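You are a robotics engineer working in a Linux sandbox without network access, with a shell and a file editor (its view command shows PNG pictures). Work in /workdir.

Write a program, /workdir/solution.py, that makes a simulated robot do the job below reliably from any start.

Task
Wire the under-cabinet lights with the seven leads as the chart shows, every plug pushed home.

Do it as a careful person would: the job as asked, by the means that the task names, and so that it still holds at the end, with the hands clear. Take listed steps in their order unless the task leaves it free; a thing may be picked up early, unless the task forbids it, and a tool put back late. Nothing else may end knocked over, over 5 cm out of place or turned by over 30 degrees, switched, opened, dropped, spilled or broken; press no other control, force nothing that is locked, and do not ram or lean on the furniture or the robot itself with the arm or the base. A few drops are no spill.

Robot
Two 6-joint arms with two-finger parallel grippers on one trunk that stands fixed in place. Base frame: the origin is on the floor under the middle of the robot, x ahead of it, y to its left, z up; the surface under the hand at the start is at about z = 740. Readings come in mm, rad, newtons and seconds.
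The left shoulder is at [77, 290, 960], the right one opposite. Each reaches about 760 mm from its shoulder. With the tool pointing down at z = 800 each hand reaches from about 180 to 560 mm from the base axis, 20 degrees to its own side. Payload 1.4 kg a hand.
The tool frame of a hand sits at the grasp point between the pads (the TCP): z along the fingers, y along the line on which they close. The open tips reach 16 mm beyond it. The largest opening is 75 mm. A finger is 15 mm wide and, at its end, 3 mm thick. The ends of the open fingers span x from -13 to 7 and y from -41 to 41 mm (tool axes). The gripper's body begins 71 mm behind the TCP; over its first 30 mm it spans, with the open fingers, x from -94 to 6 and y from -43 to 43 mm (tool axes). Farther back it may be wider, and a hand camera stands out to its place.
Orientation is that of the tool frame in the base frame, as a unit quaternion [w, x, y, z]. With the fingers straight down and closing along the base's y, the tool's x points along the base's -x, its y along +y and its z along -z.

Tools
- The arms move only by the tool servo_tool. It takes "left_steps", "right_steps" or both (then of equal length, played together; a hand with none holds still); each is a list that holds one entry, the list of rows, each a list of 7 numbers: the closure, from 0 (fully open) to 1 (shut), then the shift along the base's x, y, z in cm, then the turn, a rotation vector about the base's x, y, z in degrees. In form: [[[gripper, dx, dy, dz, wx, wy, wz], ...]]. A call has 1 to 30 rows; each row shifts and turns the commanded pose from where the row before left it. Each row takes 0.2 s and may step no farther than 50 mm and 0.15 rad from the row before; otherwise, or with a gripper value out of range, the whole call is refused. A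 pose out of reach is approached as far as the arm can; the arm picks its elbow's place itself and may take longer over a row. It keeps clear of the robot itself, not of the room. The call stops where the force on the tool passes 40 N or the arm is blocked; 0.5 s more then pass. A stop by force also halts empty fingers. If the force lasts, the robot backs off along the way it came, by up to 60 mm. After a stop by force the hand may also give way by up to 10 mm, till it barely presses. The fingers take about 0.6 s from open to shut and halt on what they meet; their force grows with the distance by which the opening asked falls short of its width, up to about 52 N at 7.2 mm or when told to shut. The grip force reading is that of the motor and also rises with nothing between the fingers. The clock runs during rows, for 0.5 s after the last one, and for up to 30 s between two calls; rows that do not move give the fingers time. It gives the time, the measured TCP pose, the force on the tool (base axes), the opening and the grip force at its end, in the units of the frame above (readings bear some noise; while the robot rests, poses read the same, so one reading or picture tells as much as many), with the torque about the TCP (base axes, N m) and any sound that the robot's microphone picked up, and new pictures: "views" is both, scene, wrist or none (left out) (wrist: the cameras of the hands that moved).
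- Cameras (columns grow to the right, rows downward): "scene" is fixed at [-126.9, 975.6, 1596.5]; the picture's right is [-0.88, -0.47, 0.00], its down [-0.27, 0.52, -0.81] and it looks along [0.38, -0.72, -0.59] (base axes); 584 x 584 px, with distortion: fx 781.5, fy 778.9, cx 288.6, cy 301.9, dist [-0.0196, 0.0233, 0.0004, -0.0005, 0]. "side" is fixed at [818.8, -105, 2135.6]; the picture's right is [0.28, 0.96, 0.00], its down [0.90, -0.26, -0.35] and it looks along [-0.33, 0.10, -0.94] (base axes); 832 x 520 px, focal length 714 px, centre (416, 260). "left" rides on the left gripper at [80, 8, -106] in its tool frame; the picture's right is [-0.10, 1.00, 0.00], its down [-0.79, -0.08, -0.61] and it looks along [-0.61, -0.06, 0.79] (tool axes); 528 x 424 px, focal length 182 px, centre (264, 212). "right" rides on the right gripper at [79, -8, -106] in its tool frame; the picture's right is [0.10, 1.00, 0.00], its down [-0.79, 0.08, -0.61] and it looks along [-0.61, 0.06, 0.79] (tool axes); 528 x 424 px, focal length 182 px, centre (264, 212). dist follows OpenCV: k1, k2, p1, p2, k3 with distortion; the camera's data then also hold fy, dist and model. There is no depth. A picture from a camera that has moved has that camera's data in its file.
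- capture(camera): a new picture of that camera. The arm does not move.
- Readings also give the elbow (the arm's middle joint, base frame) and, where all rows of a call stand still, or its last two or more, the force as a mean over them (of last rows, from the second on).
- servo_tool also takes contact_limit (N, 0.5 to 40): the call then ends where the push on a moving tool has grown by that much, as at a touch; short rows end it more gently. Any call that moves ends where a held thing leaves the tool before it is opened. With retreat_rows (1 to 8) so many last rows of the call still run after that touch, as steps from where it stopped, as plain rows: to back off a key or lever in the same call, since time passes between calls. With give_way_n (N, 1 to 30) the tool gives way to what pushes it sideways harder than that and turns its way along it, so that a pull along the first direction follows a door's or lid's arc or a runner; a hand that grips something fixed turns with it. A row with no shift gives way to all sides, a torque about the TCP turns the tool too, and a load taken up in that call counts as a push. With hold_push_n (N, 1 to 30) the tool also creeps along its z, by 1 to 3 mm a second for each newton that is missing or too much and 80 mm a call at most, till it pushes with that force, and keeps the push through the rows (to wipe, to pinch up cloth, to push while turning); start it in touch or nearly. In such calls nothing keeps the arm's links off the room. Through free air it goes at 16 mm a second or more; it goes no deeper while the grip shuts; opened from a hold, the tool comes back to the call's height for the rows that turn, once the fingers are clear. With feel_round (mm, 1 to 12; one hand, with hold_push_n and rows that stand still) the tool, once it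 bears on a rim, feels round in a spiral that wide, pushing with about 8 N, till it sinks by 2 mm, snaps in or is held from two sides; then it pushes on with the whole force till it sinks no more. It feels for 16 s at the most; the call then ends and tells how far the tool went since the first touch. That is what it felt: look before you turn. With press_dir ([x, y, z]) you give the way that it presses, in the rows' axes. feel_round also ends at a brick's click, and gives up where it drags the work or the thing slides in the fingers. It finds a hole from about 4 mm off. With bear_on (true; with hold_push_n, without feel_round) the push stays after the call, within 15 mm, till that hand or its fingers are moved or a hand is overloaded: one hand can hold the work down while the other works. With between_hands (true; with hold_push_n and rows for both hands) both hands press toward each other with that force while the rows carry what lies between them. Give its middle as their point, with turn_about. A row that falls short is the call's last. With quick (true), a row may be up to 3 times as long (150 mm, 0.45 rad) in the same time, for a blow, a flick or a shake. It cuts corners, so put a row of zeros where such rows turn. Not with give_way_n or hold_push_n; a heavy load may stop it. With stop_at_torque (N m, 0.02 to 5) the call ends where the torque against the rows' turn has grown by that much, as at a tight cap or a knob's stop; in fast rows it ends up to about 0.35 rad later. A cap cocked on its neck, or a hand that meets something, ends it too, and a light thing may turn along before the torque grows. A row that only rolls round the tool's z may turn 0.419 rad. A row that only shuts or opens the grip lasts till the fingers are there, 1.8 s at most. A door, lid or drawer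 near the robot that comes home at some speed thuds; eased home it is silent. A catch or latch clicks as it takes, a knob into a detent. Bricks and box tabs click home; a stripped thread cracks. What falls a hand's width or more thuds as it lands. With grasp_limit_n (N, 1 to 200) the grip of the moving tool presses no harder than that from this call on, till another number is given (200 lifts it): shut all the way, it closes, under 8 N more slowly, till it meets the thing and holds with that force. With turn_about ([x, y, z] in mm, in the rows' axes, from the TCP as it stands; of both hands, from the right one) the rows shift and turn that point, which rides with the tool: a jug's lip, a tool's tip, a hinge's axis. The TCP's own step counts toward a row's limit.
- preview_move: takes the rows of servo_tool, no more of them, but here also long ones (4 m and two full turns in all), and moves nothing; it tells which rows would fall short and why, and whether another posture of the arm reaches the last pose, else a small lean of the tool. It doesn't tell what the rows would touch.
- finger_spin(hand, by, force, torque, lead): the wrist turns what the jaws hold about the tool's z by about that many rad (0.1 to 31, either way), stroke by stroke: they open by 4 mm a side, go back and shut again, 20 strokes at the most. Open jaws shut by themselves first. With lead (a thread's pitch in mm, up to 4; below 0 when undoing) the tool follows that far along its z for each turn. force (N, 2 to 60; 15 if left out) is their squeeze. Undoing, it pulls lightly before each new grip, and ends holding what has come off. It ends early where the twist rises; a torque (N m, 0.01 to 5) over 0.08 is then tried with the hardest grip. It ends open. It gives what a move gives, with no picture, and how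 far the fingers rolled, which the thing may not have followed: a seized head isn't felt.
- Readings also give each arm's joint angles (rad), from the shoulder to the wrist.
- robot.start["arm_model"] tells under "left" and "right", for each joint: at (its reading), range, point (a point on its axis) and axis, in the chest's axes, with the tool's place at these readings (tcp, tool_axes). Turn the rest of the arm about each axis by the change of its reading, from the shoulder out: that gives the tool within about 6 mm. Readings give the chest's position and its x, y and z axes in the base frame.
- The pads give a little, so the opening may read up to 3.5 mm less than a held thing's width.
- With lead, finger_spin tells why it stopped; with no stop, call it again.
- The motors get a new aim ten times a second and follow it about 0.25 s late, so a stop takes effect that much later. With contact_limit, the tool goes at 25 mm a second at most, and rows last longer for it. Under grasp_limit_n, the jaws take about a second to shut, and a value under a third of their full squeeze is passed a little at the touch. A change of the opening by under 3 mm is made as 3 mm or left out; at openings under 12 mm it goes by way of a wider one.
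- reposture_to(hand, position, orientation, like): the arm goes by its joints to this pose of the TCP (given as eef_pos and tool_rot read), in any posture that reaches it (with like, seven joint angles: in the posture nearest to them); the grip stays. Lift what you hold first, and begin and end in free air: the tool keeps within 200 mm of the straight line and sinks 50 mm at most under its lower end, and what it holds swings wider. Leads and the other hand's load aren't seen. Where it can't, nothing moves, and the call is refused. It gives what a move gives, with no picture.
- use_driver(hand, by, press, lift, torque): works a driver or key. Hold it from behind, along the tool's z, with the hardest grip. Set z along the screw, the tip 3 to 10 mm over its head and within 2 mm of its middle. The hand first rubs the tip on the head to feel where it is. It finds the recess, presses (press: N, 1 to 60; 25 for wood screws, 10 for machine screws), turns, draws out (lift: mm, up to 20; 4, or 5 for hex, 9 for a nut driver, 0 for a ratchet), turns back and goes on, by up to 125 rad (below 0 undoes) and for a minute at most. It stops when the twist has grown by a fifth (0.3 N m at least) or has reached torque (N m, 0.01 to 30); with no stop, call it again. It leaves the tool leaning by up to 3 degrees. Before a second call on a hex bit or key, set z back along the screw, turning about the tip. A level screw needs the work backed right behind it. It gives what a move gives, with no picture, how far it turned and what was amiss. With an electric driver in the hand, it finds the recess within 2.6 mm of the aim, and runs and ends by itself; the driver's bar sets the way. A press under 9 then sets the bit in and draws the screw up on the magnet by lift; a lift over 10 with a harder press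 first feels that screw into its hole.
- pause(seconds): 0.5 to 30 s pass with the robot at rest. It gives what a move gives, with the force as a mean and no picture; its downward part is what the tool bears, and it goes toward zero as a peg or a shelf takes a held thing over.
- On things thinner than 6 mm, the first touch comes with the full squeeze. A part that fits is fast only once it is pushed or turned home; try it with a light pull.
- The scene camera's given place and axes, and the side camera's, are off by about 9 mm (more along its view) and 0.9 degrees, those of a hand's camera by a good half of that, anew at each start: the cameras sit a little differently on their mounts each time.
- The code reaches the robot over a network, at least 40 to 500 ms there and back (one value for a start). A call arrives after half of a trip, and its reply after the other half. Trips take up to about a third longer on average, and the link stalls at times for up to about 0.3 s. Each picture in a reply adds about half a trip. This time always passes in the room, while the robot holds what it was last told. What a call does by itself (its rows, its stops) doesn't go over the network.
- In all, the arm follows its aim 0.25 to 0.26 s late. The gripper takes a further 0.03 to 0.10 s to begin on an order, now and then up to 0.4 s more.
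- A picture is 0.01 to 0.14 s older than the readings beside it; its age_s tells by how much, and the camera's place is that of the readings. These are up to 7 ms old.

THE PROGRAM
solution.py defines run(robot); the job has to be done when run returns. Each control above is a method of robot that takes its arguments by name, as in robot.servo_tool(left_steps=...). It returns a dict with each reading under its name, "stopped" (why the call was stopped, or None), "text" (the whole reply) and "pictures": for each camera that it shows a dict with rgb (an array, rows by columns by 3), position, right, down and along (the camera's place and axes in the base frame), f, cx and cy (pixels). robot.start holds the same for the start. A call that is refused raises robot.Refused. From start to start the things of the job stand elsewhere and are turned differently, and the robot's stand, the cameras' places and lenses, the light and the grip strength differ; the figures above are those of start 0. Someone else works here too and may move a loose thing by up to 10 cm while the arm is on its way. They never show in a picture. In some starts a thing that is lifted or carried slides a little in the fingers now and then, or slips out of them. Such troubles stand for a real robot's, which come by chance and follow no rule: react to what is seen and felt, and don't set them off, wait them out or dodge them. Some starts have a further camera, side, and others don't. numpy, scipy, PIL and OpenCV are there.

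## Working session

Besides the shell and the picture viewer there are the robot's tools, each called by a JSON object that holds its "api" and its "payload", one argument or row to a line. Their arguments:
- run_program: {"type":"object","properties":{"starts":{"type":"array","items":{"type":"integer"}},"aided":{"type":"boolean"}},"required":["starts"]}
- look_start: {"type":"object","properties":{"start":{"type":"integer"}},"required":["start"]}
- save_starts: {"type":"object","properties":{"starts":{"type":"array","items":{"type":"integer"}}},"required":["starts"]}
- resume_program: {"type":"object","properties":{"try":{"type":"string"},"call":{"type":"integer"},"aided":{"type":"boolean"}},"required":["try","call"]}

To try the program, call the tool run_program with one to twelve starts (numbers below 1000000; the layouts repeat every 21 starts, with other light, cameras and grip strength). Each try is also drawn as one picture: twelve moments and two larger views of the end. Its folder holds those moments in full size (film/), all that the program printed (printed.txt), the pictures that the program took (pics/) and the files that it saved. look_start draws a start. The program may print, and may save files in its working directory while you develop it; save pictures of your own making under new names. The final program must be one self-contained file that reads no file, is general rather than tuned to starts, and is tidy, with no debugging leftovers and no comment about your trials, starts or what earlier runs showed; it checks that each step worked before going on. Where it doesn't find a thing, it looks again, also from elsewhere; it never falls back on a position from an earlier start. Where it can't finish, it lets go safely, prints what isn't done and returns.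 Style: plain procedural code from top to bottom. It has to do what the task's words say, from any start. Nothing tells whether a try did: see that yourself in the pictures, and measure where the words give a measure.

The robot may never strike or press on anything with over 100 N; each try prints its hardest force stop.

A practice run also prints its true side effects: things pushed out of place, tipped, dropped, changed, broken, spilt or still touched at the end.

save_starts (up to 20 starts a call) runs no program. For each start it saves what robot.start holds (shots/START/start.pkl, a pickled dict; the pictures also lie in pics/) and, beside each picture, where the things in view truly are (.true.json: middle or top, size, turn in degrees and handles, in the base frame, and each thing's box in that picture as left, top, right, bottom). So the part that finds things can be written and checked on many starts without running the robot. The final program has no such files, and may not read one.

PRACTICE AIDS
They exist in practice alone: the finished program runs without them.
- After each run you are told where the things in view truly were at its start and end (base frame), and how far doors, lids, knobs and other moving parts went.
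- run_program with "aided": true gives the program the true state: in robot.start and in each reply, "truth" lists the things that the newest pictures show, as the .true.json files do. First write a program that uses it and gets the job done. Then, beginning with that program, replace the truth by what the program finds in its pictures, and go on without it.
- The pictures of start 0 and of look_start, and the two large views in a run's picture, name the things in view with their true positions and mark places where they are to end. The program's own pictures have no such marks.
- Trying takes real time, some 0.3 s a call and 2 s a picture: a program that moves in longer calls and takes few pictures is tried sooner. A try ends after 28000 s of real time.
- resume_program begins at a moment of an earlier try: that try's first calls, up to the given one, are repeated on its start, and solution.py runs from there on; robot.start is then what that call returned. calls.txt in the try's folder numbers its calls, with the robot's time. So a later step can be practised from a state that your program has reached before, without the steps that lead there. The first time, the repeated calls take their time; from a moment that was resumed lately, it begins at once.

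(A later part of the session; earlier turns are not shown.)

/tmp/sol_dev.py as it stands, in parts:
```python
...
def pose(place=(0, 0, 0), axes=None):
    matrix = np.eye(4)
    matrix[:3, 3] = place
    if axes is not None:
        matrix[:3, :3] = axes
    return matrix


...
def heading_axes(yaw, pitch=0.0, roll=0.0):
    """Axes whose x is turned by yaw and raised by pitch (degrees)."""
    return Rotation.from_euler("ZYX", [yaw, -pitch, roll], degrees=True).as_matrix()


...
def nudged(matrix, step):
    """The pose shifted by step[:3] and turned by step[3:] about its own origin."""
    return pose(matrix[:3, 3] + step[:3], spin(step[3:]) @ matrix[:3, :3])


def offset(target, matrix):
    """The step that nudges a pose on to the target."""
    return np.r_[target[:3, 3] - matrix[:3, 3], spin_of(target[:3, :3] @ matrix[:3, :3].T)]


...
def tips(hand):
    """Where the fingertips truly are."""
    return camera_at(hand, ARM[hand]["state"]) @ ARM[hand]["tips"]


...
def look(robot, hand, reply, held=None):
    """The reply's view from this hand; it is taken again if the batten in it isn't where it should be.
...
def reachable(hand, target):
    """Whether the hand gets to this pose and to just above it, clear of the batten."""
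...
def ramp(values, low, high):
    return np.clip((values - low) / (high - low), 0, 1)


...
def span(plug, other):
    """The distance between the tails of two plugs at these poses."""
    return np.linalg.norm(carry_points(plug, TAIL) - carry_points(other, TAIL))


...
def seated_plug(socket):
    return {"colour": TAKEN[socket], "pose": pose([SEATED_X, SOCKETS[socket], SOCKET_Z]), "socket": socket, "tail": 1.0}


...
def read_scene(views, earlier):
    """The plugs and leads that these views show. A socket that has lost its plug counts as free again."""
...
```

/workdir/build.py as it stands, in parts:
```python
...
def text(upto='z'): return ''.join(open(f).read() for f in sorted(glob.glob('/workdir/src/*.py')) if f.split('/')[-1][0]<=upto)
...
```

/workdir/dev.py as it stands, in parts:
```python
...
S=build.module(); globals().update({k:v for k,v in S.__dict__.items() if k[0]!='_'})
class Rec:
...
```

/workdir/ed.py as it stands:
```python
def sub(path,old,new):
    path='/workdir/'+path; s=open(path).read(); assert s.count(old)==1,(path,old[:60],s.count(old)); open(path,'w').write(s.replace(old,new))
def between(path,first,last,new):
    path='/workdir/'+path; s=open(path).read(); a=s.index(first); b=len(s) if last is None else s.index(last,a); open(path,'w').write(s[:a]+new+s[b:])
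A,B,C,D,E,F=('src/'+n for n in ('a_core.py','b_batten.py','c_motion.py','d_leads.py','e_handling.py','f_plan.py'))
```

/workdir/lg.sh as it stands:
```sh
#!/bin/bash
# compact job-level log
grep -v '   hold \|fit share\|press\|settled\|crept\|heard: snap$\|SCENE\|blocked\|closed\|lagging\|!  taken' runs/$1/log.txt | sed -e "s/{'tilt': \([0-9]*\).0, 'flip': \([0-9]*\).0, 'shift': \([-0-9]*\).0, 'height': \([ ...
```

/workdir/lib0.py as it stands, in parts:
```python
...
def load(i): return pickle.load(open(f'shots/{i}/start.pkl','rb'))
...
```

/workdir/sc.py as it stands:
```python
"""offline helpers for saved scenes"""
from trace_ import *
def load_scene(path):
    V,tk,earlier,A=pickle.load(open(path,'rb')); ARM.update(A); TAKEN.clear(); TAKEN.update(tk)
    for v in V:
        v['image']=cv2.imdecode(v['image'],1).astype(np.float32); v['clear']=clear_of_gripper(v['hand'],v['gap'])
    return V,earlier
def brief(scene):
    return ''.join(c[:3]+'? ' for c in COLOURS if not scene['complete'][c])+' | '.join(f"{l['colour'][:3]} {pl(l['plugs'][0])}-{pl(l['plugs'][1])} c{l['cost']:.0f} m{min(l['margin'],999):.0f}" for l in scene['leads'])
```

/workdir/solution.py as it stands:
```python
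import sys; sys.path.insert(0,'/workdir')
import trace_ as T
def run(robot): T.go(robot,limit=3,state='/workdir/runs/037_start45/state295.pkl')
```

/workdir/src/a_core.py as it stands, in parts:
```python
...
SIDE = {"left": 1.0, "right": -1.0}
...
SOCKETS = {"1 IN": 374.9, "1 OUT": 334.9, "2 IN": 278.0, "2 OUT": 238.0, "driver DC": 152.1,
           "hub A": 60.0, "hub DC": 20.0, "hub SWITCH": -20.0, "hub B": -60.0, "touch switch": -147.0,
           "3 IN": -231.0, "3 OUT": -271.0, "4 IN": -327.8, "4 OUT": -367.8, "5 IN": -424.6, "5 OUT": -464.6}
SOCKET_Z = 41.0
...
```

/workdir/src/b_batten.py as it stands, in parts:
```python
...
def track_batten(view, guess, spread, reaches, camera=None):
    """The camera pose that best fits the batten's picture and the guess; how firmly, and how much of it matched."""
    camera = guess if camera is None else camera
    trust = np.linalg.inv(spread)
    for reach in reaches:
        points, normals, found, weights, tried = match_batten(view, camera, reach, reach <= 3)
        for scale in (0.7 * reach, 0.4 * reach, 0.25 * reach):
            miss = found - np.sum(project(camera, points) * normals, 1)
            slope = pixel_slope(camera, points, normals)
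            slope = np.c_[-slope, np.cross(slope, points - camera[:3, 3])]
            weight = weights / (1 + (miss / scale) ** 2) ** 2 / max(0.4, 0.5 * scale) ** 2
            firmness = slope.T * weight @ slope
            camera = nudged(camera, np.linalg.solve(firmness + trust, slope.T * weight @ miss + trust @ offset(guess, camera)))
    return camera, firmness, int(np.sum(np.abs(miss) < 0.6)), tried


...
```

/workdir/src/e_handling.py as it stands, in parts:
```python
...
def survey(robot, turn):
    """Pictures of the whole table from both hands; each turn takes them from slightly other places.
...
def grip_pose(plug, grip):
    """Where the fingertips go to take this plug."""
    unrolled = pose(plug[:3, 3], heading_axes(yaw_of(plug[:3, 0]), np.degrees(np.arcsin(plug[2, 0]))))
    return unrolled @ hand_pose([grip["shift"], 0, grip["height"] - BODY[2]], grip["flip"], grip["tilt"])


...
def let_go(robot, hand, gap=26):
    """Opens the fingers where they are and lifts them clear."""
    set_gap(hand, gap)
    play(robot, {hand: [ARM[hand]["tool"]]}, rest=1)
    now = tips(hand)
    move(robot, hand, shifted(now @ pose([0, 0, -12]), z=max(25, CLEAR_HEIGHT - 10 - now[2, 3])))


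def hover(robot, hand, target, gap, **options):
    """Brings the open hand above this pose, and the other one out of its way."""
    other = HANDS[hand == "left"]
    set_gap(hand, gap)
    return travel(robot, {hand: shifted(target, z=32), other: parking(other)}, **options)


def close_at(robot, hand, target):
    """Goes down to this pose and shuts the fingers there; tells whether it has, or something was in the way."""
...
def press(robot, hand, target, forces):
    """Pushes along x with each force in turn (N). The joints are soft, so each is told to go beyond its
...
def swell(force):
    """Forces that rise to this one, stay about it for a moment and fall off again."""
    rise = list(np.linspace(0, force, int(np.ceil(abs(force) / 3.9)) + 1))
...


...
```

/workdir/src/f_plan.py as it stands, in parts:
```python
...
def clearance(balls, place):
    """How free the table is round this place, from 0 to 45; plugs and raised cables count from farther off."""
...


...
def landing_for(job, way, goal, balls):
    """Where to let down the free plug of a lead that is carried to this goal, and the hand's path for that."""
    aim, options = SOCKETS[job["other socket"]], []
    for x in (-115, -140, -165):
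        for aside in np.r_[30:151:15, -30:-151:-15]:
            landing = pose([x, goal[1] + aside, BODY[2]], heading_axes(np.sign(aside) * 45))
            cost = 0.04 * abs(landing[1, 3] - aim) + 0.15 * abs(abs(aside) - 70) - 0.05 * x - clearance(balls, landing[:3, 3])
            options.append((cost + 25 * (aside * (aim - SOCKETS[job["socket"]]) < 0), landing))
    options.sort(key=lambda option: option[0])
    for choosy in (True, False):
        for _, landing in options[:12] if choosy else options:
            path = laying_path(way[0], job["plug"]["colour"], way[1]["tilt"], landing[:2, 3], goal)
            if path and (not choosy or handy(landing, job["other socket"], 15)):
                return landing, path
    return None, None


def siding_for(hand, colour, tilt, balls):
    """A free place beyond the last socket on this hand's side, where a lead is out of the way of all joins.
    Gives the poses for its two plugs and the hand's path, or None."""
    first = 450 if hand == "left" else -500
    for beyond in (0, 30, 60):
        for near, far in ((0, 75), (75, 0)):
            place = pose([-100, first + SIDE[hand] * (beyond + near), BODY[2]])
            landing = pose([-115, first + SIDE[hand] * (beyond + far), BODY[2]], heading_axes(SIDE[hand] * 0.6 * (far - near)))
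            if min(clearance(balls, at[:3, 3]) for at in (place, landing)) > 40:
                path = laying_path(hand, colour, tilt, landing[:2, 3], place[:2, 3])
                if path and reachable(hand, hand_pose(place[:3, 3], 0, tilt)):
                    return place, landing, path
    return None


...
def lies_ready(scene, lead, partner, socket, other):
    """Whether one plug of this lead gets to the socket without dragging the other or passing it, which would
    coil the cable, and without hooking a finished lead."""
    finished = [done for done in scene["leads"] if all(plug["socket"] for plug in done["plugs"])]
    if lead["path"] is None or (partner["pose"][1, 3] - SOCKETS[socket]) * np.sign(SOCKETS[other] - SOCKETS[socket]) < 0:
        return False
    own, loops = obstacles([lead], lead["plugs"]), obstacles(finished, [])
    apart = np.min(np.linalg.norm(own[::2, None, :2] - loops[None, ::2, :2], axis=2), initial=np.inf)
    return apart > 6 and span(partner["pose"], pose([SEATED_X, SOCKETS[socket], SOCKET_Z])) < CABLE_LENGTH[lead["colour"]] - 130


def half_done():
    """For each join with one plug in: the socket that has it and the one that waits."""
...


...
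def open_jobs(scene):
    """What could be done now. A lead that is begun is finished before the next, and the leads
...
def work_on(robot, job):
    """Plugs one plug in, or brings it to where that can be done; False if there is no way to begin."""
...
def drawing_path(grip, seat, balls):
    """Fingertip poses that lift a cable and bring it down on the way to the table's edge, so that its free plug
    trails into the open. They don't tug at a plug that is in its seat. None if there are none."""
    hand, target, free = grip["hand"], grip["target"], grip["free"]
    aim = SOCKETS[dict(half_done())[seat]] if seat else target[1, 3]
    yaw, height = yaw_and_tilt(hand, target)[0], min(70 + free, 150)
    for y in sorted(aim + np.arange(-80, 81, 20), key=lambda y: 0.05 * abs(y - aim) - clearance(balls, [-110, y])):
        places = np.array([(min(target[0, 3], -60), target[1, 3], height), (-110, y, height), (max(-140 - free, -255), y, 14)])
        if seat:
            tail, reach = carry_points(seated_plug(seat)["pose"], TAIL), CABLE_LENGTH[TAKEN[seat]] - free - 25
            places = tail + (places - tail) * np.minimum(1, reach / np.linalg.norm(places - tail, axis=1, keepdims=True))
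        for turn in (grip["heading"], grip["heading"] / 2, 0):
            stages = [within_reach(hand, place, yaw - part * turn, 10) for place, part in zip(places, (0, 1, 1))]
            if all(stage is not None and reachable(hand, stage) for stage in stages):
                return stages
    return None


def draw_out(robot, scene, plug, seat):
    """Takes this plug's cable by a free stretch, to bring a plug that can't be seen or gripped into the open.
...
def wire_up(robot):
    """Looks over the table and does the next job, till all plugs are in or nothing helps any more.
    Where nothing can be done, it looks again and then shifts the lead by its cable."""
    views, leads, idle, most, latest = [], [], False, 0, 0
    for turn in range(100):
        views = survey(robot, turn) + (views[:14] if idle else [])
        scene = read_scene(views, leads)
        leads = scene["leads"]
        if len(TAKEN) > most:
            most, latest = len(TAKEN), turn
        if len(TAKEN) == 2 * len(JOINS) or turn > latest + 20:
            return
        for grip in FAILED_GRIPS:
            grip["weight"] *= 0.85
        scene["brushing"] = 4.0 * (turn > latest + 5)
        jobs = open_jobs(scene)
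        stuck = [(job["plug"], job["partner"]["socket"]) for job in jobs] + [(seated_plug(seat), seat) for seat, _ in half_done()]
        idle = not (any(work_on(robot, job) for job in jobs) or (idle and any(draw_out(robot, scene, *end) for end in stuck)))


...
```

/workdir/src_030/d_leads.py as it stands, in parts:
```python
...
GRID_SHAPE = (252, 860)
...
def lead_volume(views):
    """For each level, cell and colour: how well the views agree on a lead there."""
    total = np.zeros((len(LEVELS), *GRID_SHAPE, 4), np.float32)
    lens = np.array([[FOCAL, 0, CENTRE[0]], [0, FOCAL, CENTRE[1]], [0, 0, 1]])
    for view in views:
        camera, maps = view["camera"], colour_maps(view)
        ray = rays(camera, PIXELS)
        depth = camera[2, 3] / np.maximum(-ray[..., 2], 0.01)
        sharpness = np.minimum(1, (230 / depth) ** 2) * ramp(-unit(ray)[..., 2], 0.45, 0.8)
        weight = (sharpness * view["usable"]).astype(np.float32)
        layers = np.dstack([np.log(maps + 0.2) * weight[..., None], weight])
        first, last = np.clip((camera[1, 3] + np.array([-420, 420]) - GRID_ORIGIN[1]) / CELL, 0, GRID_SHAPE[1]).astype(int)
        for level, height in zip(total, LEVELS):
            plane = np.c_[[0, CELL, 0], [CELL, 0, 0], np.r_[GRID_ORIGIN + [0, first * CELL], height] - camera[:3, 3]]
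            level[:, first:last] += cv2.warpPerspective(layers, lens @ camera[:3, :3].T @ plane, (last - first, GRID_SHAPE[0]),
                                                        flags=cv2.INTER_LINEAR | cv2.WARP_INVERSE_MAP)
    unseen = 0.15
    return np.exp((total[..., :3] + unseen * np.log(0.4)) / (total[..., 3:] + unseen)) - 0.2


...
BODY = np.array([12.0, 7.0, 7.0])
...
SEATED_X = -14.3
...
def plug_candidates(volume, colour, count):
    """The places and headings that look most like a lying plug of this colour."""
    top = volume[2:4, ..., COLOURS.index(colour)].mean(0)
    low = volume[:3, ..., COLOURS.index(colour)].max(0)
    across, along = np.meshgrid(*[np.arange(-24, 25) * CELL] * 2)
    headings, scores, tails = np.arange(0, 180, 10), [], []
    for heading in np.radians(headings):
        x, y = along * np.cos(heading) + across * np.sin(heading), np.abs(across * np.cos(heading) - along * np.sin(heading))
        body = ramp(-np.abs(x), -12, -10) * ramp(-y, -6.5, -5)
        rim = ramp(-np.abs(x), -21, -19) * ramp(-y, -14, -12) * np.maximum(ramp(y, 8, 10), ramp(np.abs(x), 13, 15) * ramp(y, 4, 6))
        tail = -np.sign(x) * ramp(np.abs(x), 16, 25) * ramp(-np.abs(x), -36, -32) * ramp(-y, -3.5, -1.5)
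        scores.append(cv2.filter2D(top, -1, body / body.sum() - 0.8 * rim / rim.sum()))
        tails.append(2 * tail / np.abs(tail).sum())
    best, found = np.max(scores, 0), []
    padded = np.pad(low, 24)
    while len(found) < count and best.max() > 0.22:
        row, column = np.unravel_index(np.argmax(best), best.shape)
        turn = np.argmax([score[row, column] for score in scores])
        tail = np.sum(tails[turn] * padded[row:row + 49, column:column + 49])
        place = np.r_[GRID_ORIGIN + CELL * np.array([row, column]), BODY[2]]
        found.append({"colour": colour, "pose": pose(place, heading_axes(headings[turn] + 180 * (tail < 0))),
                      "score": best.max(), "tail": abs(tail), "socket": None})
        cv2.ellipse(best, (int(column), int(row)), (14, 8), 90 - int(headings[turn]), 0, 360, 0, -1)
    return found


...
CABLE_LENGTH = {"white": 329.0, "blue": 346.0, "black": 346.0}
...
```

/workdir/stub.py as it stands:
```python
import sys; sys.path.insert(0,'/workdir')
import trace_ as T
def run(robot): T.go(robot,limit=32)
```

```bash
cd /workdir && cat > lint.py <<'E'
import ast,build,re,collections
src=build.text(); tree=ast.parse(src)
loads=collections.Counter(n.id for n in ast.walk(tree) if isinstance(n,ast.Name) and isinstance(n.ctx,ast.Load))
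for n in tree.body:
    names=[n.name] if isinstance(n,ast.FunctionDef) else [t.id for t in getattr(n,'targets',[]) if isinstance(t,ast.Name)]
    for k in names:
        if not loads[k] and k!='run': print('unused',k)
    if isinstance(n,ast.FunctionDef):
        ld={x.id for x in ast.walk(n) if isinstance(x,ast.Name) and isinstance(x.ctx,ast.Load)}
        st={x.id for x in ast.walk(n) if isinstance(x,ast.Name) and isinstance(x.ctx,ast.Store)}|{a.arg for a in n.args.args}
        if st-ld-{'_'}: print(n.name,'unused locals',st-ld-{'_'})
for i,l in enumerate(src.split('\n'),1):
    if len(l)>125: print(i,len(l),l.strip()[:70])
for k,c in collections.Counter(re.findall(r'"([a-z ]+)"(?=[\]:])',src)).items():
    if src.count(f'"{k}"')==1: print('key once',k)
print(re.findall(r'open\(|pickle|truth|print\(.*',src))
E
python lint.py
```

```text
458 127 camera = nudged(camera, np.linalg.solve(firmness + trust, slope.T * we
729 127 level[:, first:last] += cv2.warpPerspective(layers, lens @ camera[:3, 
755 131 rim = ramp(-np.abs(x), -21, -19) * ramp(-y, -14, -12) * np.maximum(ram
1444 126 cost = 0.04 * abs(landing[1, 3] - aim) + 0.15 * abs(abs(aside) - 70) -
1462 127 landing = pose([-115, first + SIDE[hand] * (beyond + far), BODY[2]], h
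1487 128 return apart > 6 and span(partner["pose"], pose([SEATED_X, SOCKETS[soc
1647 127 places = np.array([(min(target[0, 3], -60), target[1, 3], height), (-1
1694 130 stuck = [(job["plug"], job["partner"]["socket"]) for job in jobs] + [(
1695 126 idle = not (any(work_on(robot, job) for job in jobs) or (idle and any(
key once axis
key once point
key once at
key once tcp
key once range
key once chest position
key once down
key once along
key once position
key once rgb
key once views
['print("Not done: the batten with the lights wasn\'t found; no lead is plugged in.")', 'print(f"Not done: the {colour} lead from {first} to {second}.")']
```

```bash
cd /workdir && PYTHONPATH=/workdir python - <<'E'
from ed import *
sub(B,'''            camera = nudged(camera, np.linalg.solve(firmness + trust, slope.T * weight @ miss + trust @ offset(guess, camera)))
''','''            pull = slope.T * weight @ miss + trust @ offset(guess, camera)
            camera = nudged(camera, np.linalg.solve(firmness + trust, pull))
''')
sub(D,'''            level[:, first:last] += cv2.warpPerspective(layers, lens @ camera[:3, :3].T @ plane, (last - first, GRID_SHAPE[0]),
                                                        flags=cv2.INTER_LINEAR | cv2.WARP_INVERSE_MAP)
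''','''            mapping, size = lens @ camera[:3, :3].T @ plane, (last - first, GRID_SHAPE[0])
            level[:, first:last] += cv2.warpPerspective(layers, mapping, size, flags=cv2.INTER_LINEAR | cv2.WARP_INVERSE_MAP)
''')
sub(D,'''        rim = ramp(-np.abs(x), -21, -19) * ramp(-y, -14, -12) * np.maximum(ramp(y, 8, 10), ramp(np.abs(x), 13, 15) * ramp(y, 4, 6))
''','''        outside = np.maximum(ramp(y, 8, 10), ramp(np.abs(x), 13, 15) * ramp(y, 4, 6))
        rim = ramp(-np.abs(x), -21, -19) * ramp(-y, -14, -12) * outside
''')
sub(F,'''            cost = 0.04 * abs(landing[1, 3] - aim) + 0.15 * abs(abs(aside) - 70) - 0.05 * x - clearance(balls, landing[:3, 3])
''','''            cost = 0.04 * abs(landing[1, 3] - aim) + 0.15 * abs(abs(aside) - 70) - 0.05 * x
            cost -= clearance(balls, landing[:3, 3])
''')
sub(F,'''            landing = pose([-115, first + SIDE[hand] * (beyond + far), BODY[2]], heading_axes(SIDE[hand] * 0.6 * (far - near)))
''','''            turned = heading_axes(SIDE[hand] * 0.6 * (far - near))
            landing = pose([-115, first + SIDE[hand] * (beyond + far), BODY[2]], turned)
''')
sub(F,'''    return apart > 6 and span(partner["pose"], pose([SEATED_X, SOCKETS[socket], SOCKET_Z])) < CABLE_LENGTH[lead["colour"]] - 130
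''','''    slack = CABLE_LENGTH[lead["colour"]] - span(partner["pose"], pose([SEATED_X, SOCKETS[socket], SOCKET_Z]))
    return apart > 6 and slack > 130
''')
sub(F,'''        places = np.array([(min(target[0, 3], -60), target[1, 3], height), (-110, y, height), (max(-140 - free, -255), y, 14)])
''','''        places = np.array([(min(target[0, 3], -60), target[1, 3], height), (-110, y, height),
                           (max(-140 - free, -255), y, 14)])
''')
sub(F,'''        stuck = [(job["plug"], job["partner"]["socket"]) for job in jobs] + [(seated_plug(seat), seat) for seat, _ in half_done()]
        idle = not (any(work_on(robot, job) for job in jobs) or (idle and any(draw_out(robot, scene, *end) for end in stuck)))
''','''        stuck = [(job["plug"], job["partner"]["socket"]) for job in jobs]
        stuck += [(seated_plug(seat), seat) for seat, _ in half_done()]
        busy = any(work_on(robot, job) for job in jobs)
        idle = not (busy or (idle and any(draw_out(robot, scene, *end) for end in stuck)))
''')
E
python lint.py | grep -v "key once"; cp stub.py solution.py; python - <<'E'
import sys; sys.path.insert(0,'/workdir')
from sc import *
V,e=load_scene('/workdir/runs/037_start45/scene09.pkl'); s=read_scene(V,e); s['brushing']=0; print(brief(s)[:200], len(open_jobs(s)))
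E
```

```text
['print("Not done: the batten with the lights wasn\'t found; no lead is plugged in.")', 'print(f"Not done: the {colour} lead from {first} to {second}.")']
whi hub B-3 IN c19 m999 | whi 3 OUT-4 IN c27 m999 | whi 4 OUT-5 IN c23 m999 | whi (-85,147,7 52d s1.47 t0.20)-(-110,140,7 81d s1.34 t0.70) c21 m216 | whi (-119,340,6 -13d s1.43 t0.49)-(-130,282,6 -12d 1
```

{"api": "run_program", "payload": {
  "starts": [67,70,72,73,74,75,76,77,78,79]
}}

```text
start 67: the program ran to its end; ended at 1302 s after 493 calls; force stops 0; side effects: none; picture: runs/039_start67/film.png
truly, at the start (base frame, mm): white lead middle [258.0, 333.0, 743.0]; white plug middle [361.0, 352.0, 747.0], turned -96.0 degrees; white plug middle [354.0, 292.0, 747.0], turned -96.0 degrees; white lead middle [355.0, 242.0, 743.0]; white plug middle [463.0, 235.0, 747.0], turned -114.0 degrees; white plug middle [439.0, 180.0, 747.0], turned -113.0 degrees; blue lead middle [279.0, 31.0, 743.0]; blue plug middle [374.0, 86.0, 747.0], turned -76.0 degrees; blue plug middle [388.0, 28.0, 747.0], turned -76.0 degrees; white lead middle [341.0, -77.0, 743.0]; white plug middle [437.0, -42.0, 747.0], turned -83.0 degrees; white plug middle [444.0, -102.0, 747.0], turned -83.0 degrees; white lead middle [251.0, -173.0, 743.0]; white plug middle [342.0, -122.0, 747.0], turned -77.0 degrees; white plug middle [357.0, -179.0, 747.0], turned -81.0 degrees; black lead middle [315.0, -179.0, 746.0]
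truly, at the end (base frame, mm): white lead middle [408.0, 317.0, 773.0]; white plug middle [497.0, 243.0, 782.0], turned -90.0 degrees; white plug middle [497.0, 380.0, 782.0], turned -76.0 degrees; white lead middle [413.0, 171.0, 760.0]; white plug middle [497.0, 283.0, 782.0], turned -90.0 degrees; white plug middle [497.0, 65.0, 782.0], turned -91.0 degrees; blue lead middle [398.0, -80.0, 761.0]; blue plug middle [499.0, -15.0, 782.0], turned -90.0 degrees; blue plug middle [499.0, -142.0, 782.0], turned -90.0 degrees; white lead middle [406.0, -138.0, 761.0]; white plug middle [497.0, -55.0, 782.0], turned -90.0 degrees; white plug middle [497.0, -226.0, 782.0], turned -90.0 degrees; white lead middle [398.0, -297.0, 761.0]; white plug middle [497.0, -266.0, 782.0], turned -90.0 degrees; white plug middle [497.0, -323.0, 782.0], turned -90.0 degrees; black lead middle [398.0, 89.0, 761.0]
taken 14 scenes 17 real 2110

start 70: the program ran to its end; ended at 1524 s after 562 calls; force stops 0; side effects: none; picture: runs/039_start70/film.png
truly, at the start (base frame, mm): white lead middle [366.0, 392.0, 743.0]; white plug middle [436.0, 471.0, 747.0], turned -58.0 degrees; white plug middle [467.0, 419.0, 747.0], turned -58.0 degrees; white lead middle [278.0, 337.0, 745.0]; white plug middle [383.0, 337.0, 747.0], turned -107.0 degrees; white plug middle [366.0, 275.0, 747.0], turned -110.0 degrees; blue lead middle [340.0, 259.0, 743.0]; blue plug middle [446.0, 289.0, 747.0], turned -90.0 degrees; blue plug middle [446.0, 229.0, 747.0], turned -90.0 degrees; white lead middle [322.0, 17.0, 743.0]; white plug middle [400.0, 87.0, 747.0], turned -64.0 degrees; white plug middle [424.0, 32.0, 747.0], turned -67.0 degrees; white lead middle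 [275.0, -53.0, 746.0]; white plug middle [344.0, 35.0, 747.0], turned -50.0 degrees; white plug middle [368.0, -18.0, 747.0], turned -49.0 degrees; black lead middle [317.0, -84.0, 743.0]
truly, at the end (base frame, mm): white lead middle [403.0, 414.0, 761.0]; white plug middle [497.0, 480.0, 782.0], turned -90.0 degrees; white plug middle [497.0, 343.0, 782.0], turned -90.0 degrees; white lead middle [413.0, 273.0, 760.0]; white plug middle [497.0, 383.0, 782.0], turned -90.0 degrees; white plug middle [497.0, 165.0, 782.0], turned -91.0 degrees; blue lead middle [398.0, 20.0, 760.0]; blue plug middle [499.0, 85.0, 782.0], turned -90.0 degrees; blue plug middle [499.0, -42.0, 782.0], turned -90.0 degrees; white lead middle [407.0, -37.0, 761.0]; white plug middle [497.0, 45.0, 782.0], turned -90.0 degrees; white plug middle [496.0, -126.0, 781.0], turned -90.0 degrees; white lead middle [398.0, -204.0, 766.0]; white plug middle [497.0, -166.0, 782.0], turned -140.0 degrees; white plug middle [497.0, -223.0, 782.0], turned -90.0 degrees; black lead middle [398.0, 194.0, 761.0]
taken 14 scenes 19 real 2345

start 72: the program ran to its end; ended at 1188 s after 461 calls; force stops 0; side effects: none; picture: runs/039_start72/film.png
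truly, at the start (base frame, mm): white lead middle [357.0, 259.0, 743.0]; white plug middle [449.0, 308.0, 747.0], turned -79.0 degrees; white plug middle [460.0, 249.0, 747.0], turned -79.0 degrees; white lead middle [408.0, 102.0, 743.0]; white plug middle [495.0, 163.0, 747.0], turned -72.0 degrees; white plug middle [514.0, 106.0, 747.0], turned -71.0 degrees; blue lead middle [334.0, 32.0, 745.0]; blue plug middle [446.0, 30.0, 747.0], turned -106.0 degrees; blue plug middle [425.0, -28.0, 747.0], turned -108.0 degrees; white lead middle [399.0, -40.0, 743.0]; white plug middle [501.0, -15.0, 747.0], turned -93.0 degrees; white plug middle [497.0, -75.0, 747.0], turned -94.0 degrees; white lead middle [383.0, -302.0, 743.0]; white plug middle [458.0, -228.0, 747.0], turned -62.0 degrees; white plug middle [486.0, -281.0, 747.0], turned -62.0 degrees; black lead middle [296.0, -392.0, 744.0]
truly, at the end (base frame, mm): white lead middle [453.0, 260.0, 760.0]; white plug middle [547.0, 330.0, 782.0], turned -90.0 degrees; white plug middle [547.0, 193.0, 782.0], turned -90.0 degrees; white lead middle [462.0, 123.0, 761.0]; white plug middle [547.0, 233.0, 782.0], turned -90.0 degrees; white plug middle [547.0, 15.0, 782.0], turned -90.0 degrees; blue lead middle [467.0, -117.0, 764.0]; blue plug middle [549.0, -192.0, 782.0], turned -90.0 degrees; blue plug middle [549.0, -65.0, 782.0], turned -90.0 degrees; white lead middle [457.0, -191.0, 760.0]; white plug middle [547.0, -105.0, 782.0], turned -90.0 degrees; white plug middle [547.0, -276.0, 782.0], turned -90.0 degrees; white lead middle [448.0, -345.0, 761.0]; white plug middle [547.0, -316.0, 782.0], turned -90.0 degrees; white plug middle [547.0, -373.0, 782.0], turned -90.0 degrees; black lead middle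 [464.0, 44.0, 764.0]
taken 14 scenes 17 real 2007

start 73: the program ran to its end; ended at 1433 s after 599 calls; force stops 0; side effects: none; picture: runs/039_start73/film.png
truly, at the start (base frame, mm): white lead middle [315.0, 401.0, 743.0]; white plug middle [418.0, 384.0, 747.0], turned -116.0 degrees; white plug middle [391.0, 330.0, 747.0], turned -116.0 degrees; white lead middle [263.0, 252.0, 743.0]; white plug middle [366.0, 277.0, 747.0], turned -93.0 degrees; white plug middle [362.0, 217.0, 747.0], turned -93.0 degrees; blue lead middle [302.0, 176.0, 743.0]; blue plug middle [417.0, 168.0, 747.0], turned -124.0 degrees; blue plug middle [383.0, 118.0, 747.0], turned -124.0 degrees; white lead middle [279.0, -5.0, 743.0]; white plug middle [383.0, -1.0, 747.0], turned -105.0 degrees; white plug middle [368.0, -59.0, 747.0], turned -105.0 degrees; white lead middle [349.0, -83.0, 743.0]; white plug middle [457.0, -65.0, 747.0], turned -128.0 degrees; white plug middle [420.0, -112.0, 747.0], turned -128.0 degrees; black lead middle [259.0, -290.0, 743.0]
truly, at the end (base frame, mm): white lead middle [468.0, 231.0, 776.0]; white plug middle [497.0, 333.0, 782.0], turned 29.0 degrees; white plug middle [497.0, 115.0, 782.0], turned -91.0 degrees; white lead middle [398.0, 361.0, 761.0]; white plug middle [497.0, 430.0, 782.0], turned -90.0 degrees; white plug middle [491.0, 293.0, 782.0], turned -89.0 degrees; blue lead middle [405.0, -53.0, 764.0]; blue plug middle [499.0, 35.0, 782.0], turned -90.0 degrees; blue plug middle [499.0, -92.0, 782.0], turned -90.0 degrees; white lead middle [406.0, -89.0, 761.0]; white plug middle [497.0, -5.0, 782.0], turned -89.0 degrees; white plug middle [497.0, -176.0, 782.0], turned -90.0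 degrees; white lead middle [420.0, -292.0, 767.0]; white plug middle [497.0, -216.0, 782.0], turned -90.0 degrees; white plug middle [497.0, -273.0, 782.0], turned -90.0 degrees; black lead middle [398.0, 139.0, 760.0]
taken 14 scenes 21 real 2451

start 74: the program ran to its end; ended at 1305 s after 474 calls; force stops 0; side effects: none; picture: runs/039_start74/film.png
truly, at the start (base frame, mm): white lead middle [303.0, 254.0, 743.0]; white plug middle [379.0, 325.0, 747.0], turned -64.0 degrees; white plug middle [406.0, 271.0, 747.0], turned -63.0 degrees; white lead middle [242.0, 177.0, 744.0]; white plug middle [345.0, 203.0, 747.0], turned -92.0 degrees; white plug middle [343.0, 146.0, 747.0], turned -92.0 degrees; blue lead middle [343.0, 123.0, 743.0]; blue plug middle [448.0, 157.0, 747.0], turned -88.0 degrees; blue plug middle [450.0, 97.0, 747.0], turned -88.0 degrees; white lead middle [266.0, -60.0, 743.0]; white plug middle [349.0, 3.0, 747.0], turned -68.0 degrees; white plug middle [370.0, -51.0, 747.0], turned -71.0 degrees; white lead middle [262.0, -106.0, 745.0]; white plug middle [369.0, -112.0, 747.0], turned -108.0 degrees; white plug middle [347.0, -168.0, 747.0], turned -110.0 degrees; black lead middle [356.0, -289.0, 743.0]
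truly, at the end (base frame, mm): white lead middle [403.0, 314.0, 761.0]; white plug middle [497.0, 380.0, 782.0], turned -90.0 degrees; white plug middle [497.0, 243.0, 782.0], turned -90.0 degrees; white lead middle [413.0, 176.0, 761.0]; white plug middle [497.0, 283.0, 782.0], turned -89.0 degrees; white plug middle [497.0, 65.0, 782.0], turned -90.0 degrees; blue lead middle [398.0, -79.0, 760.0]; blue plug middle [499.0, -15.0, 782.0], turned -90.0 degrees; blue plug middle [499.0, -142.0, 782.0], turned -90.0 degrees; white lead middle [406.0, -141.0, 761.0]; white plug middle [497.0, -55.0, 782.0], turned -90.0 degrees; white plug middle [497.0, -226.0, 782.0], turned -90.0 degrees; white lead middle [398.0, -297.0, 762.0]; white plug middle [497.0, -266.0, 782.0], turned -90.0 degrees; white plug middle [497.0, -323.0, 782.0], turned -90.0 degrees; black lead middle [415.0, 94.0, 763.0]
taken 14 scenes 17 real 2085

start 75: the program ran to its end; ended at 1159 s after 443 calls; force stops 0; side effects: none; picture: runs/039_start75/film.png
truly, at the start (base frame, mm): white lead middle [357.0, 372.0, 743.0]; white plug middle [450.0, 419.0, 747.0], turned -80.0 degrees; white plug middle [461.0, 360.0, 747.0], turned -80.0 degrees; white lead middle [290.0, 169.0, 743.0]; white plug middle [376.0, 231.0, 747.0], turned -70.0 degrees; white plug middle [396.0, 175.0, 747.0], turned -70.0 degrees; blue lead middle [334.0, 47.0, 743.0]; blue plug middle [440.0, 76.0, 747.0], turned -91.0 degrees; blue plug middle [439.0, 16.0, 747.0], turned -91.0 degrees; white lead middle [343.0, -45.0, 743.0]; white plug middle [442.0, -14.0, 747.0], turned -90.0 degrees; white plug middle [443.0, -74.0, 747.0], turned -90.0 degrees; white lead middle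 [309.0, -186.0, 743.0]; white plug middle [411.0, -157.0, 747.0], turned -91.0 degrees; white plug middle [410.0, -217.0, 747.0], turned -91.0 degrees; black lead middle [287.0, -356.0, 744.0]
truly, at the end (base frame, mm): white lead middle [403.0, 310.0, 761.0]; white plug middle [497.0, 380.0, 782.0], turned -90.0 degrees; white plug middle [497.0, 243.0, 782.0], turned -90.0 degrees; white lead middle [413.0, 177.0, 759.0]; white plug middle [497.0, 283.0, 782.0], turned -89.0 degrees; white plug middle [497.0, 65.0, 782.0], turned -90.0 degrees; blue lead middle [398.0, -81.0, 760.0]; blue plug middle [499.0, -15.0, 782.0], turned -90.0 degrees; blue plug middle [499.0, -142.0, 782.0], turned -90.0 degrees; white lead middle [407.0, -138.0, 761.0]; white plug middle [497.0, -55.0, 782.0], turned -90.0 degrees; white plug middle [497.0, -226.0, 782.0], turned -90.0 degrees; white lead middle [398.0, -296.0, 761.0]; white plug middle [497.0, -266.0, 782.0], turned -90.0 degrees; white plug middle [497.0, -323.0, 782.0], turned -90.0 degrees; black lead middle [404.0, 95.0, 775.0]
taken 14 scenes 17 real 1799

start 76: the program ran to its end; ended at 1175 s after 470 calls; force stops 0; side effects: none; picture: runs/039_start76/film.png
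truly, at the start (base frame, mm): white lead middle [297.0, 243.0, 743.0]; white plug middle [391.0, 289.0, 747.0], turned -80.0 degrees; white plug middle [400.0, 230.0, 747.0], turned -80.0 degrees; white lead middle [238.0, 79.0, 743.0]; white plug middle [336.0, 119.0, 747.0], turned -85.0 degrees; white plug middle [342.0, 59.0, 747.0], turned -85.0 degrees; blue lead middle [343.0, -19.0, 743.0]; blue plug middle [452.0, -7.0, 747.0], turned -100.0 degrees; blue plug middle [442.0, -67.0, 747.0], turned -100.0 degrees; white lead middle [347.0, -148.0, 743.0]; white plug middle [449.0, -123.0, 747.0], turned -93.0 degrees; white plug middle [446.0, -183.0, 747.0], turned -93.0 degrees; white lead middle [284.0, -259.0, 743.0]; white plug middle [377.0, -208.0, 747.0], turned -78.0 degrees; white plug middle [389.0, -267.0, 747.0], turned -78.0 degrees; black lead middle [366.0, -364.0, 743.0]
truly, at the end (base frame, mm): white lead middle [415.0, 72.0, 762.0]; white plug middle [497.0, 183.0, 782.0], turned -90.0 degrees; white plug middle [497.0, -35.0, 782.0], turned -90.0 degrees; white lead middle [406.0, 217.0, 773.0]; white plug middle [497.0, 143.0, 782.0], turned -90.0 degrees; white plug middle [496.0, 280.0, 781.0], turned -2.0 degrees; blue lead middle [398.0, -180.0, 760.0]; blue plug middle [499.0, -115.0, 782.0], turned -90.0 degrees; blue plug middle [499.0, -242.0, 782.0], turned -90.0 degrees; white lead middle [406.0, -238.0, 761.0]; white plug middle [497.0, -155.0, 782.0], turned -90.0 degrees; white plug middle [497.0, -326.0, 782.0], turned -90.0 degrees; white lead middle [398.0, -398.0, 762.0]; white plug middle [497.0, -366.0, 782.0], turned -90.0 degrees; white plug middle [497.0, -423.0, 782.0], turned -90.0 degrees; black lead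 middle [404.0, -14.0, 773.0]
taken 14 scenes 17 real 1980

start 77: the program ran to its end; ended at 1462 s after 572 calls; force stops 0; side effects: none; picture: runs/039_start77/film.png
truly, at the start (base frame, mm): white lead middle [321.0, 316.0, 743.0]; white plug middle [408.0, 373.0, 747.0], turned -74.0 degrees; white plug middle [425.0, 315.0, 747.0], turned -74.0 degrees; white lead middle [307.0, 205.0, 743.0]; white plug middle [395.0, 265.0, 747.0], turned -72.0 degrees; white plug middle [412.0, 207.0, 747.0], turned -72.0 degrees; blue lead middle [294.0, 111.0, 744.0]; blue plug middle [403.0, 146.0, 747.0], turned -84.0 degrees; blue plug middle [393.0, 101.0, 747.0], turned -79.0 degrees; white lead middle [325.0, 40.0, 744.0]; white plug middle [430.0, 32.0, 747.0], turned -109.0 degrees; white plug middle [406.0, -24.0, 747.0], turned -111.0 degrees; white lead middle [308.0, -45.0, 743.0]; white plug middle [410.0, -75.0, 747.0], turned -124.0 degrees; white plug middle [377.0, -125.0, 747.0], turned -124.0 degrees; black lead middle [317.0, -223.0, 743.0]
truly, at the end (base frame, mm): white lead middle [415.0, 226.0, 761.0]; white plug middle [497.0, 333.0, 782.0], turned -90.0 degrees; white plug middle [497.0, 115.0, 782.0], turned -90.0 degrees; white lead middle [401.0, 360.0, 761.0]; white plug middle [497.0, 430.0, 782.0], turned -90.0 degrees; white plug middle [497.0, 293.0, 782.0], turned -90.0 degrees; blue lead middle [457.0, -17.0, 770.0]; blue plug middle [499.0, 35.0, 782.0], turned 27.0 degrees; blue plug middle [499.0, -92.0, 782.0], turned -90.0 degrees; white lead middle [409.0, -74.0, 763.0]; white plug middle [497.0, -5.0, 782.0], turned -90.0 degrees; white plug middle [496.0, -175.0, 782.0], turned -92.0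 degrees; white lead middle [398.0, -247.0, 761.0]; white plug middle [496.0, -216.0, 781.0], turned -90.0 degrees; white plug middle [496.0, -273.0, 782.0], turned -90.0 degrees; black lead middle [397.0, 140.0, 761.0]
taken 14 scenes 17 real 2407

start 78: the program ran to its end; ended at 1256 s after 477 calls; force stops 0; side effects: none; picture: runs/039_start78/film.png
truly, at the start (base frame, mm): white lead middle [307.0, 315.0, 743.0]; white plug middle [404.0, 352.0, 747.0], turned -86.0 degrees; white plug middle [408.0, 292.0, 747.0], turned -86.0 degrees; white lead middle [393.0, 129.0, 744.0]; white plug middle [454.0, 216.0, 747.0], turned -52.0 degrees; white plug middle [491.0, 169.0, 747.0], turned -52.0 degrees; blue lead middle [350.0, 102.0, 743.0]; blue plug middle [459.0, 93.0, 747.0], turned -109.0 degrees; blue plug middle [440.0, 36.0, 747.0], turned -109.0 degrees; white lead middle [375.0, -115.0, 743.0]; white plug middle [450.0, -43.0, 747.0], turned -63.0 degrees; white plug middle [477.0, -96.0, 747.0], turned -63.0 degrees; white lead middle [393.0, -184.0, 744.0]; white plug middle [490.0, -141.0, 747.0], turned -81.0 degrees; white plug middle [499.0, -201.0, 747.0], turned -81.0 degrees; black lead middle [294.0, -263.0, 743.0]
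truly, at the end (base frame, mm): white lead middle [466.0, 173.0, 761.0]; white plug middle [547.0, 283.0, 782.0], turned -90.0 degrees; white plug middle [547.0, 65.0, 782.0], turned -90.0 degrees; white lead middle [451.0, 308.0, 760.0]; white plug middle [547.0, 380.0, 782.0], turned -90.0 degrees; white plug middle [547.0, 243.0, 782.0], turned -90.0 degrees; blue lead middle [448.0, -78.0, 765.0]; blue plug middle [549.0, -142.0, 782.0], turned 90.0 degrees; blue plug middle [549.0, -15.0, 782.0], turned 90.0 degrees; white lead middle [456.0, -142.0, 761.0]; white plug middle [547.0, -55.0, 782.0], turned -89.0 degrees; white plug middle [547.0, -226.0, 782.0], turned -90.0 degrees; white lead middle [448.0, -294.0, 762.0]; white plug middle [547.0, -266.0, 782.0], turned -89.0 degrees; white plug middle [547.0, -323.0, 782.0], turned -90.0 degrees; black lead middle [448.0, 89.0, 761.0]
taken 14 scenes 17 real 2052

start 79: the program ran to its end; ended at 1177 s after 503 calls; force stops 0; side effects: none; picture: runs/039_start79/film.png
truly, at the start (base frame, mm): white lead middle [391.0, 361.0, 743.0]; white plug middle [453.0, 445.0, 747.0], turned -53.0 degrees; white plug middle [489.0, 397.0, 747.0], turned -53.0 degrees; white lead middle [376.0, 183.0, 743.0]; white plug middle [452.0, 254.0, 747.0], turned -58.0 degrees; white plug middle [483.0, 203.0, 747.0], turned -58.0 degrees; blue lead middle [332.0, 73.0, 743.0]; blue plug middle [409.0, 152.0, 747.0], turned -60.0 degrees; blue plug middle [438.0, 100.0, 747.0], turned -60.0 degrees; white lead middle [418.0, -12.0, 743.0]; white plug middle [520.0, 10.0, 747.0], turned -94.0 degrees; white plug middle [515.0, -50.0, 747.0], turned -95.0 degrees; white lead middle [281.0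, -29.0, 743.0]; white plug middle [382.0, 4.0, 747.0], turned -88.0 degrees; white plug middle [384.0, -56.0, 747.0], turned -89.0 degrees; black lead middle [410.0, -231.0, 743.0]
truly, at the end (base frame, mm): white lead middle [453.0, 360.0, 760.0]; white plug middle [547.0, 430.0, 782.0], turned -90.0 degrees; white plug middle [547.0, 293.0, 782.0], turned -90.0 degrees; white lead middle [462.0, 224.0, 761.0]; white plug middle [547.0, 333.0, 782.0], turned -90.0 degrees; white plug middle [547.0, 115.0, 782.0], turned -90.0 degrees; blue lead middle [448.0, -30.0, 761.0]; blue plug middle [549.0, 35.0, 782.0], turned -90.0 degrees; blue plug middle [549.0, -92.0, 782.0], turned -90.0 degrees; white lead middle [456.0, -91.0, 761.0]; white plug middle [547.0, -5.0, 782.0], turned -90.0 degrees; white plug middle [547.0, -176.0, 782.0], turned -90.0 degrees; white lead middle [448.0, -248.0, 761.0]; white plug middle [547.0, -216.0, 782.0], turned -90.0 degrees; white plug middle [547.0, -273.0, 782.0], turned -90.0 degrees; black lead middle [464.0, 146.0, 766.0]
taken 14 scenes 18 real 1990
```

```bash
cd /workdir
./lg.sh 039_start73 | tail -n 14; for s in 67 70 72 73 74 75 76 77 78 79; do echo $s $(for k in MISSED REGRIP LOOSE LOST "BAD HOLD" FAILED thud "poor view" lagging "OUT OF" blocked "IN THE WAY" draw_out noway; do echo -n "${k// /_}:$(grep -c "$k" runs/039_start$s/log.txt) "; done | sed 's/[A-Za-z_]*:0 //g'); done; grep -B14 -A3 "plug_in 2 OUT" runs/039_start73/log.txt | cut -c1-140
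```

```text
169 white (-127,-56,7 -14d) -> hub B ; r ; OK 
195 white (-112,-147,7 -46d) -> 3 IN ; r ; OK 
223 blue (-94,114,6 -34d) -> hub SWITCH lift ; l ; land [-165.0, -65.0 -45d] ; OK ; noway blue (-57,-57,6 -3d) -> touch switch ; noway blue (-57,-57,7 -2d) -> touch switch 
272 draw_out (-57,-57,7 -2d) True 
279 blue (-127,-145,7 -52d) -> touch switch ; r ; OK 
305 white (-147,162,8 -2d) -> ASIDE ; l t35 f0 s-2 h3.0 g27 r4.0 ; lay [-100.0, 450.0 0d] 
326 white (-91,329,7 -26d) -> 2 IN ; l ; REGRIP ; BAD HOLD ; plug_in 2 IN FAILED ; lay [-110.0, 218.0 0d] 
363 black (-137,-567,6 -11d) -> hub DC lift ; r t40 f0 s-5 h3.0 g27 r4.0 ; land [-165.0, 80.0 45d] ; OK 
391 black (-157,111,7 62d) -> driver DC ; l ; OK 
419 white (-77,234,7 38d) -> hub A lift ; l ; land [-140.0, 180.0 45d] ; MISSED ; OK 
459 white (-174,154,7 108d) -> 2 IN ; l t0 f180 s-2 h3.0 g27 r4.0 ; lay [-85.0, 294.1 -50d] 
478 white (-83,283,8 -55d) -> 2 IN ; l t35 f0 s-5 h3.0 g21 r-1.4 ; REGRIP ; REGRIP ; OK ; resynced [[8.9, -1.0, 1.4, -0.0, -2.5, -0.2], [2.9, 0.5, -1.2, -0.0, -0.5, -0.2]] 
526 white (-100,448,7 2d) -> 2 OUT lift ; l ; land [-115.0, 313.0 45d] ; REGRIP ; OK ; resynced [[11.2, 0.8, -1.1, 0.3, -3.2, 0.4], [-0.6, -1.1, -0.7, -0.3, -0.4, -0.3]] 
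568 white (-119,327,7 44d) -> 1 IN ; l ; OK 
67 MISSED:2 REGRIP:2 blocked:2
70 MISSED:1 REGRIP:6 thud:1 blocked:2 draw_out:1 noway:2
72 MISSED:1 thud:1
73 MISSED:2 REGRIP:6 BAD_HOLD:1 FAILED:1 blocked:6 draw_out:1 noway:2
74 REGRIP:1 blocked:2
75 REGRIP:1 OUT_OF:1
76 REGRIP:1
77 MISSED:1 REGRIP:9 blocked:2
78 REGRIP:3
79 REGRIP:4 BAD_HOLD:1 FAILED:1 blocked:2
[544 1315s]     press 17.0 0.0 pin [5.0, 1.2, 0.0] ypr [0.2, -0.5, 0.1] gap 13.0
[545 1319s]     press 21.0 0.0 pin [5.8, 0.8, 0.5] ypr [0.1, -0.2, -0.0] gap 13.0
[546 1322s]     press 23.0 0.0 pin [5.3, -0.8, 0.6] ypr [0.1, -0.1, 0.1] gap 13.0
[547 1324s]     press -2 -4 pin [2.6, 0.2, -0.4] ypr [0.1, -0.9, 0.1] gap 13.0
[548 1324s]     press 0 0 pin [3.7, 1.3, 0.4] ypr [-0.0, -0.5, 0.0] gap 13.0
[552 1328s]     settled 1.3 [-0.7, -0.9, -0.6]
[553 1330s]   REGRIP
[554 1333s]     press 21.0 0.0 pin [5.4, 0.8, -0.3] ypr [-0.3, -0.5, -0.4] gap 13.0
[555 1337s]   !  heard: snap
[555 1337s]     press 24.0 0.0 pin [6.5, 0.4, -0.0] ypr [-0.5, -0.7, -0.4] gap 13.0
[556 1339s]   ! stopped in row 9 (left hand): the arm was blocked; the commanded pose is now the measured one
[557 1341s]     press 25.0 0.0 pin [3.3, 0.2, 0.1] ypr [-0.3, -1.7, -0.3] gap 13.0
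[558 1342s]     press -2 -4 pin [2.7, 0.5, -0.5] ypr [0.0, -0.5, -0.1] gap 13.0
[559 1343s]     press 0 0 pin [4.0, -0.6, 0.3] ypr [0.3, 0.0, 0.0] gap 13.0
[559 1343s]   plug_in 2 OUT ok
[568 1363s]     resynced [[11.2, 0.8, -1.1, 0.3, -3.2, 0.4], [-0.6, -1.1, -0.7, -0.3, -0.4, -0.3]]
[568 1363s] SCENE 20  whi 2 IN-hub A c1032 m999 | whi (-119,327,7 44d s1.21 t0.33)-2 OUT c30 m999
[568 1363s] JOB white (-119,327,7 44d s1.21 t0.33) -> 1 IN b0.0
```

```bash
cd /workdir && ls runs/039_start73/state59*; cat > solution.py <<'E'
import sys; sys.path.insert(0,'/workdir')
from dev import *
def run(robot):
    rob=Rec(robot); a,tk,nd,leads=pickle.load(open('/workdir/runs/039_start73/state591.pkl','rb')); ARM.update(a); TAKEN.update(tk)
    S.survey(rob,0)
    def tr(y):
        r=rob.capture(camera='scene'); return [t['centre'][0] for t in r['truth'] if 'plug' in t['name'] and abs(t['centre'][1]-y)<10]
    for h,s,tilt in (('left','2 OUT',52),('left','1 IN',35),('left','1 IN',52),('left','hub A',52),('right','3 IN',35),('right','3 IN',52),('right','touch switch',52)):
        y=SOCKETS[s]+55; plug=pose([SEATED_X-(5.5 if s=='2 OUT' else 0),SOCKETS[s],SOCKET_Z]); T=grip_pose(plug,{"shift":-6,"height":4,"flip":0,"tilt":tilt})
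        r=hover(rob,h,T,24,pictures=True); look(rob,h,r); ok=close_at(rob,h,T); home=grip_pose(pose([SEATED_X,SOCKETS[s],SOCKET_Z]),{"shift":-6,"height":4,"flip":0,"tilt":tilt}); out=[]
        for F in (23,26,26,29,29,32):
            r=press(rob,h,home,swell(F)); out.append(f"{F}{'*'*('snap' in r['text'])}{'!'*bool(r['stopped'])}{'F'*('force on' in r['text'].split('stopped')[-1][:80])}:{tips(h)[0,3]-home[0,3]:.1f}{tr(y)}")
        print(s,tilt,reachable(h,T),ok,ARM[h]['gap'],np.round(ARM[h]['angles'][1:4],2),*out); let_go(rob,h); S.survey(rob,0) if '!' in ''.join(out) else None
E
```

```text
runs/039_start73/state59.pkl
runs/039_start73/state591.pkl
```

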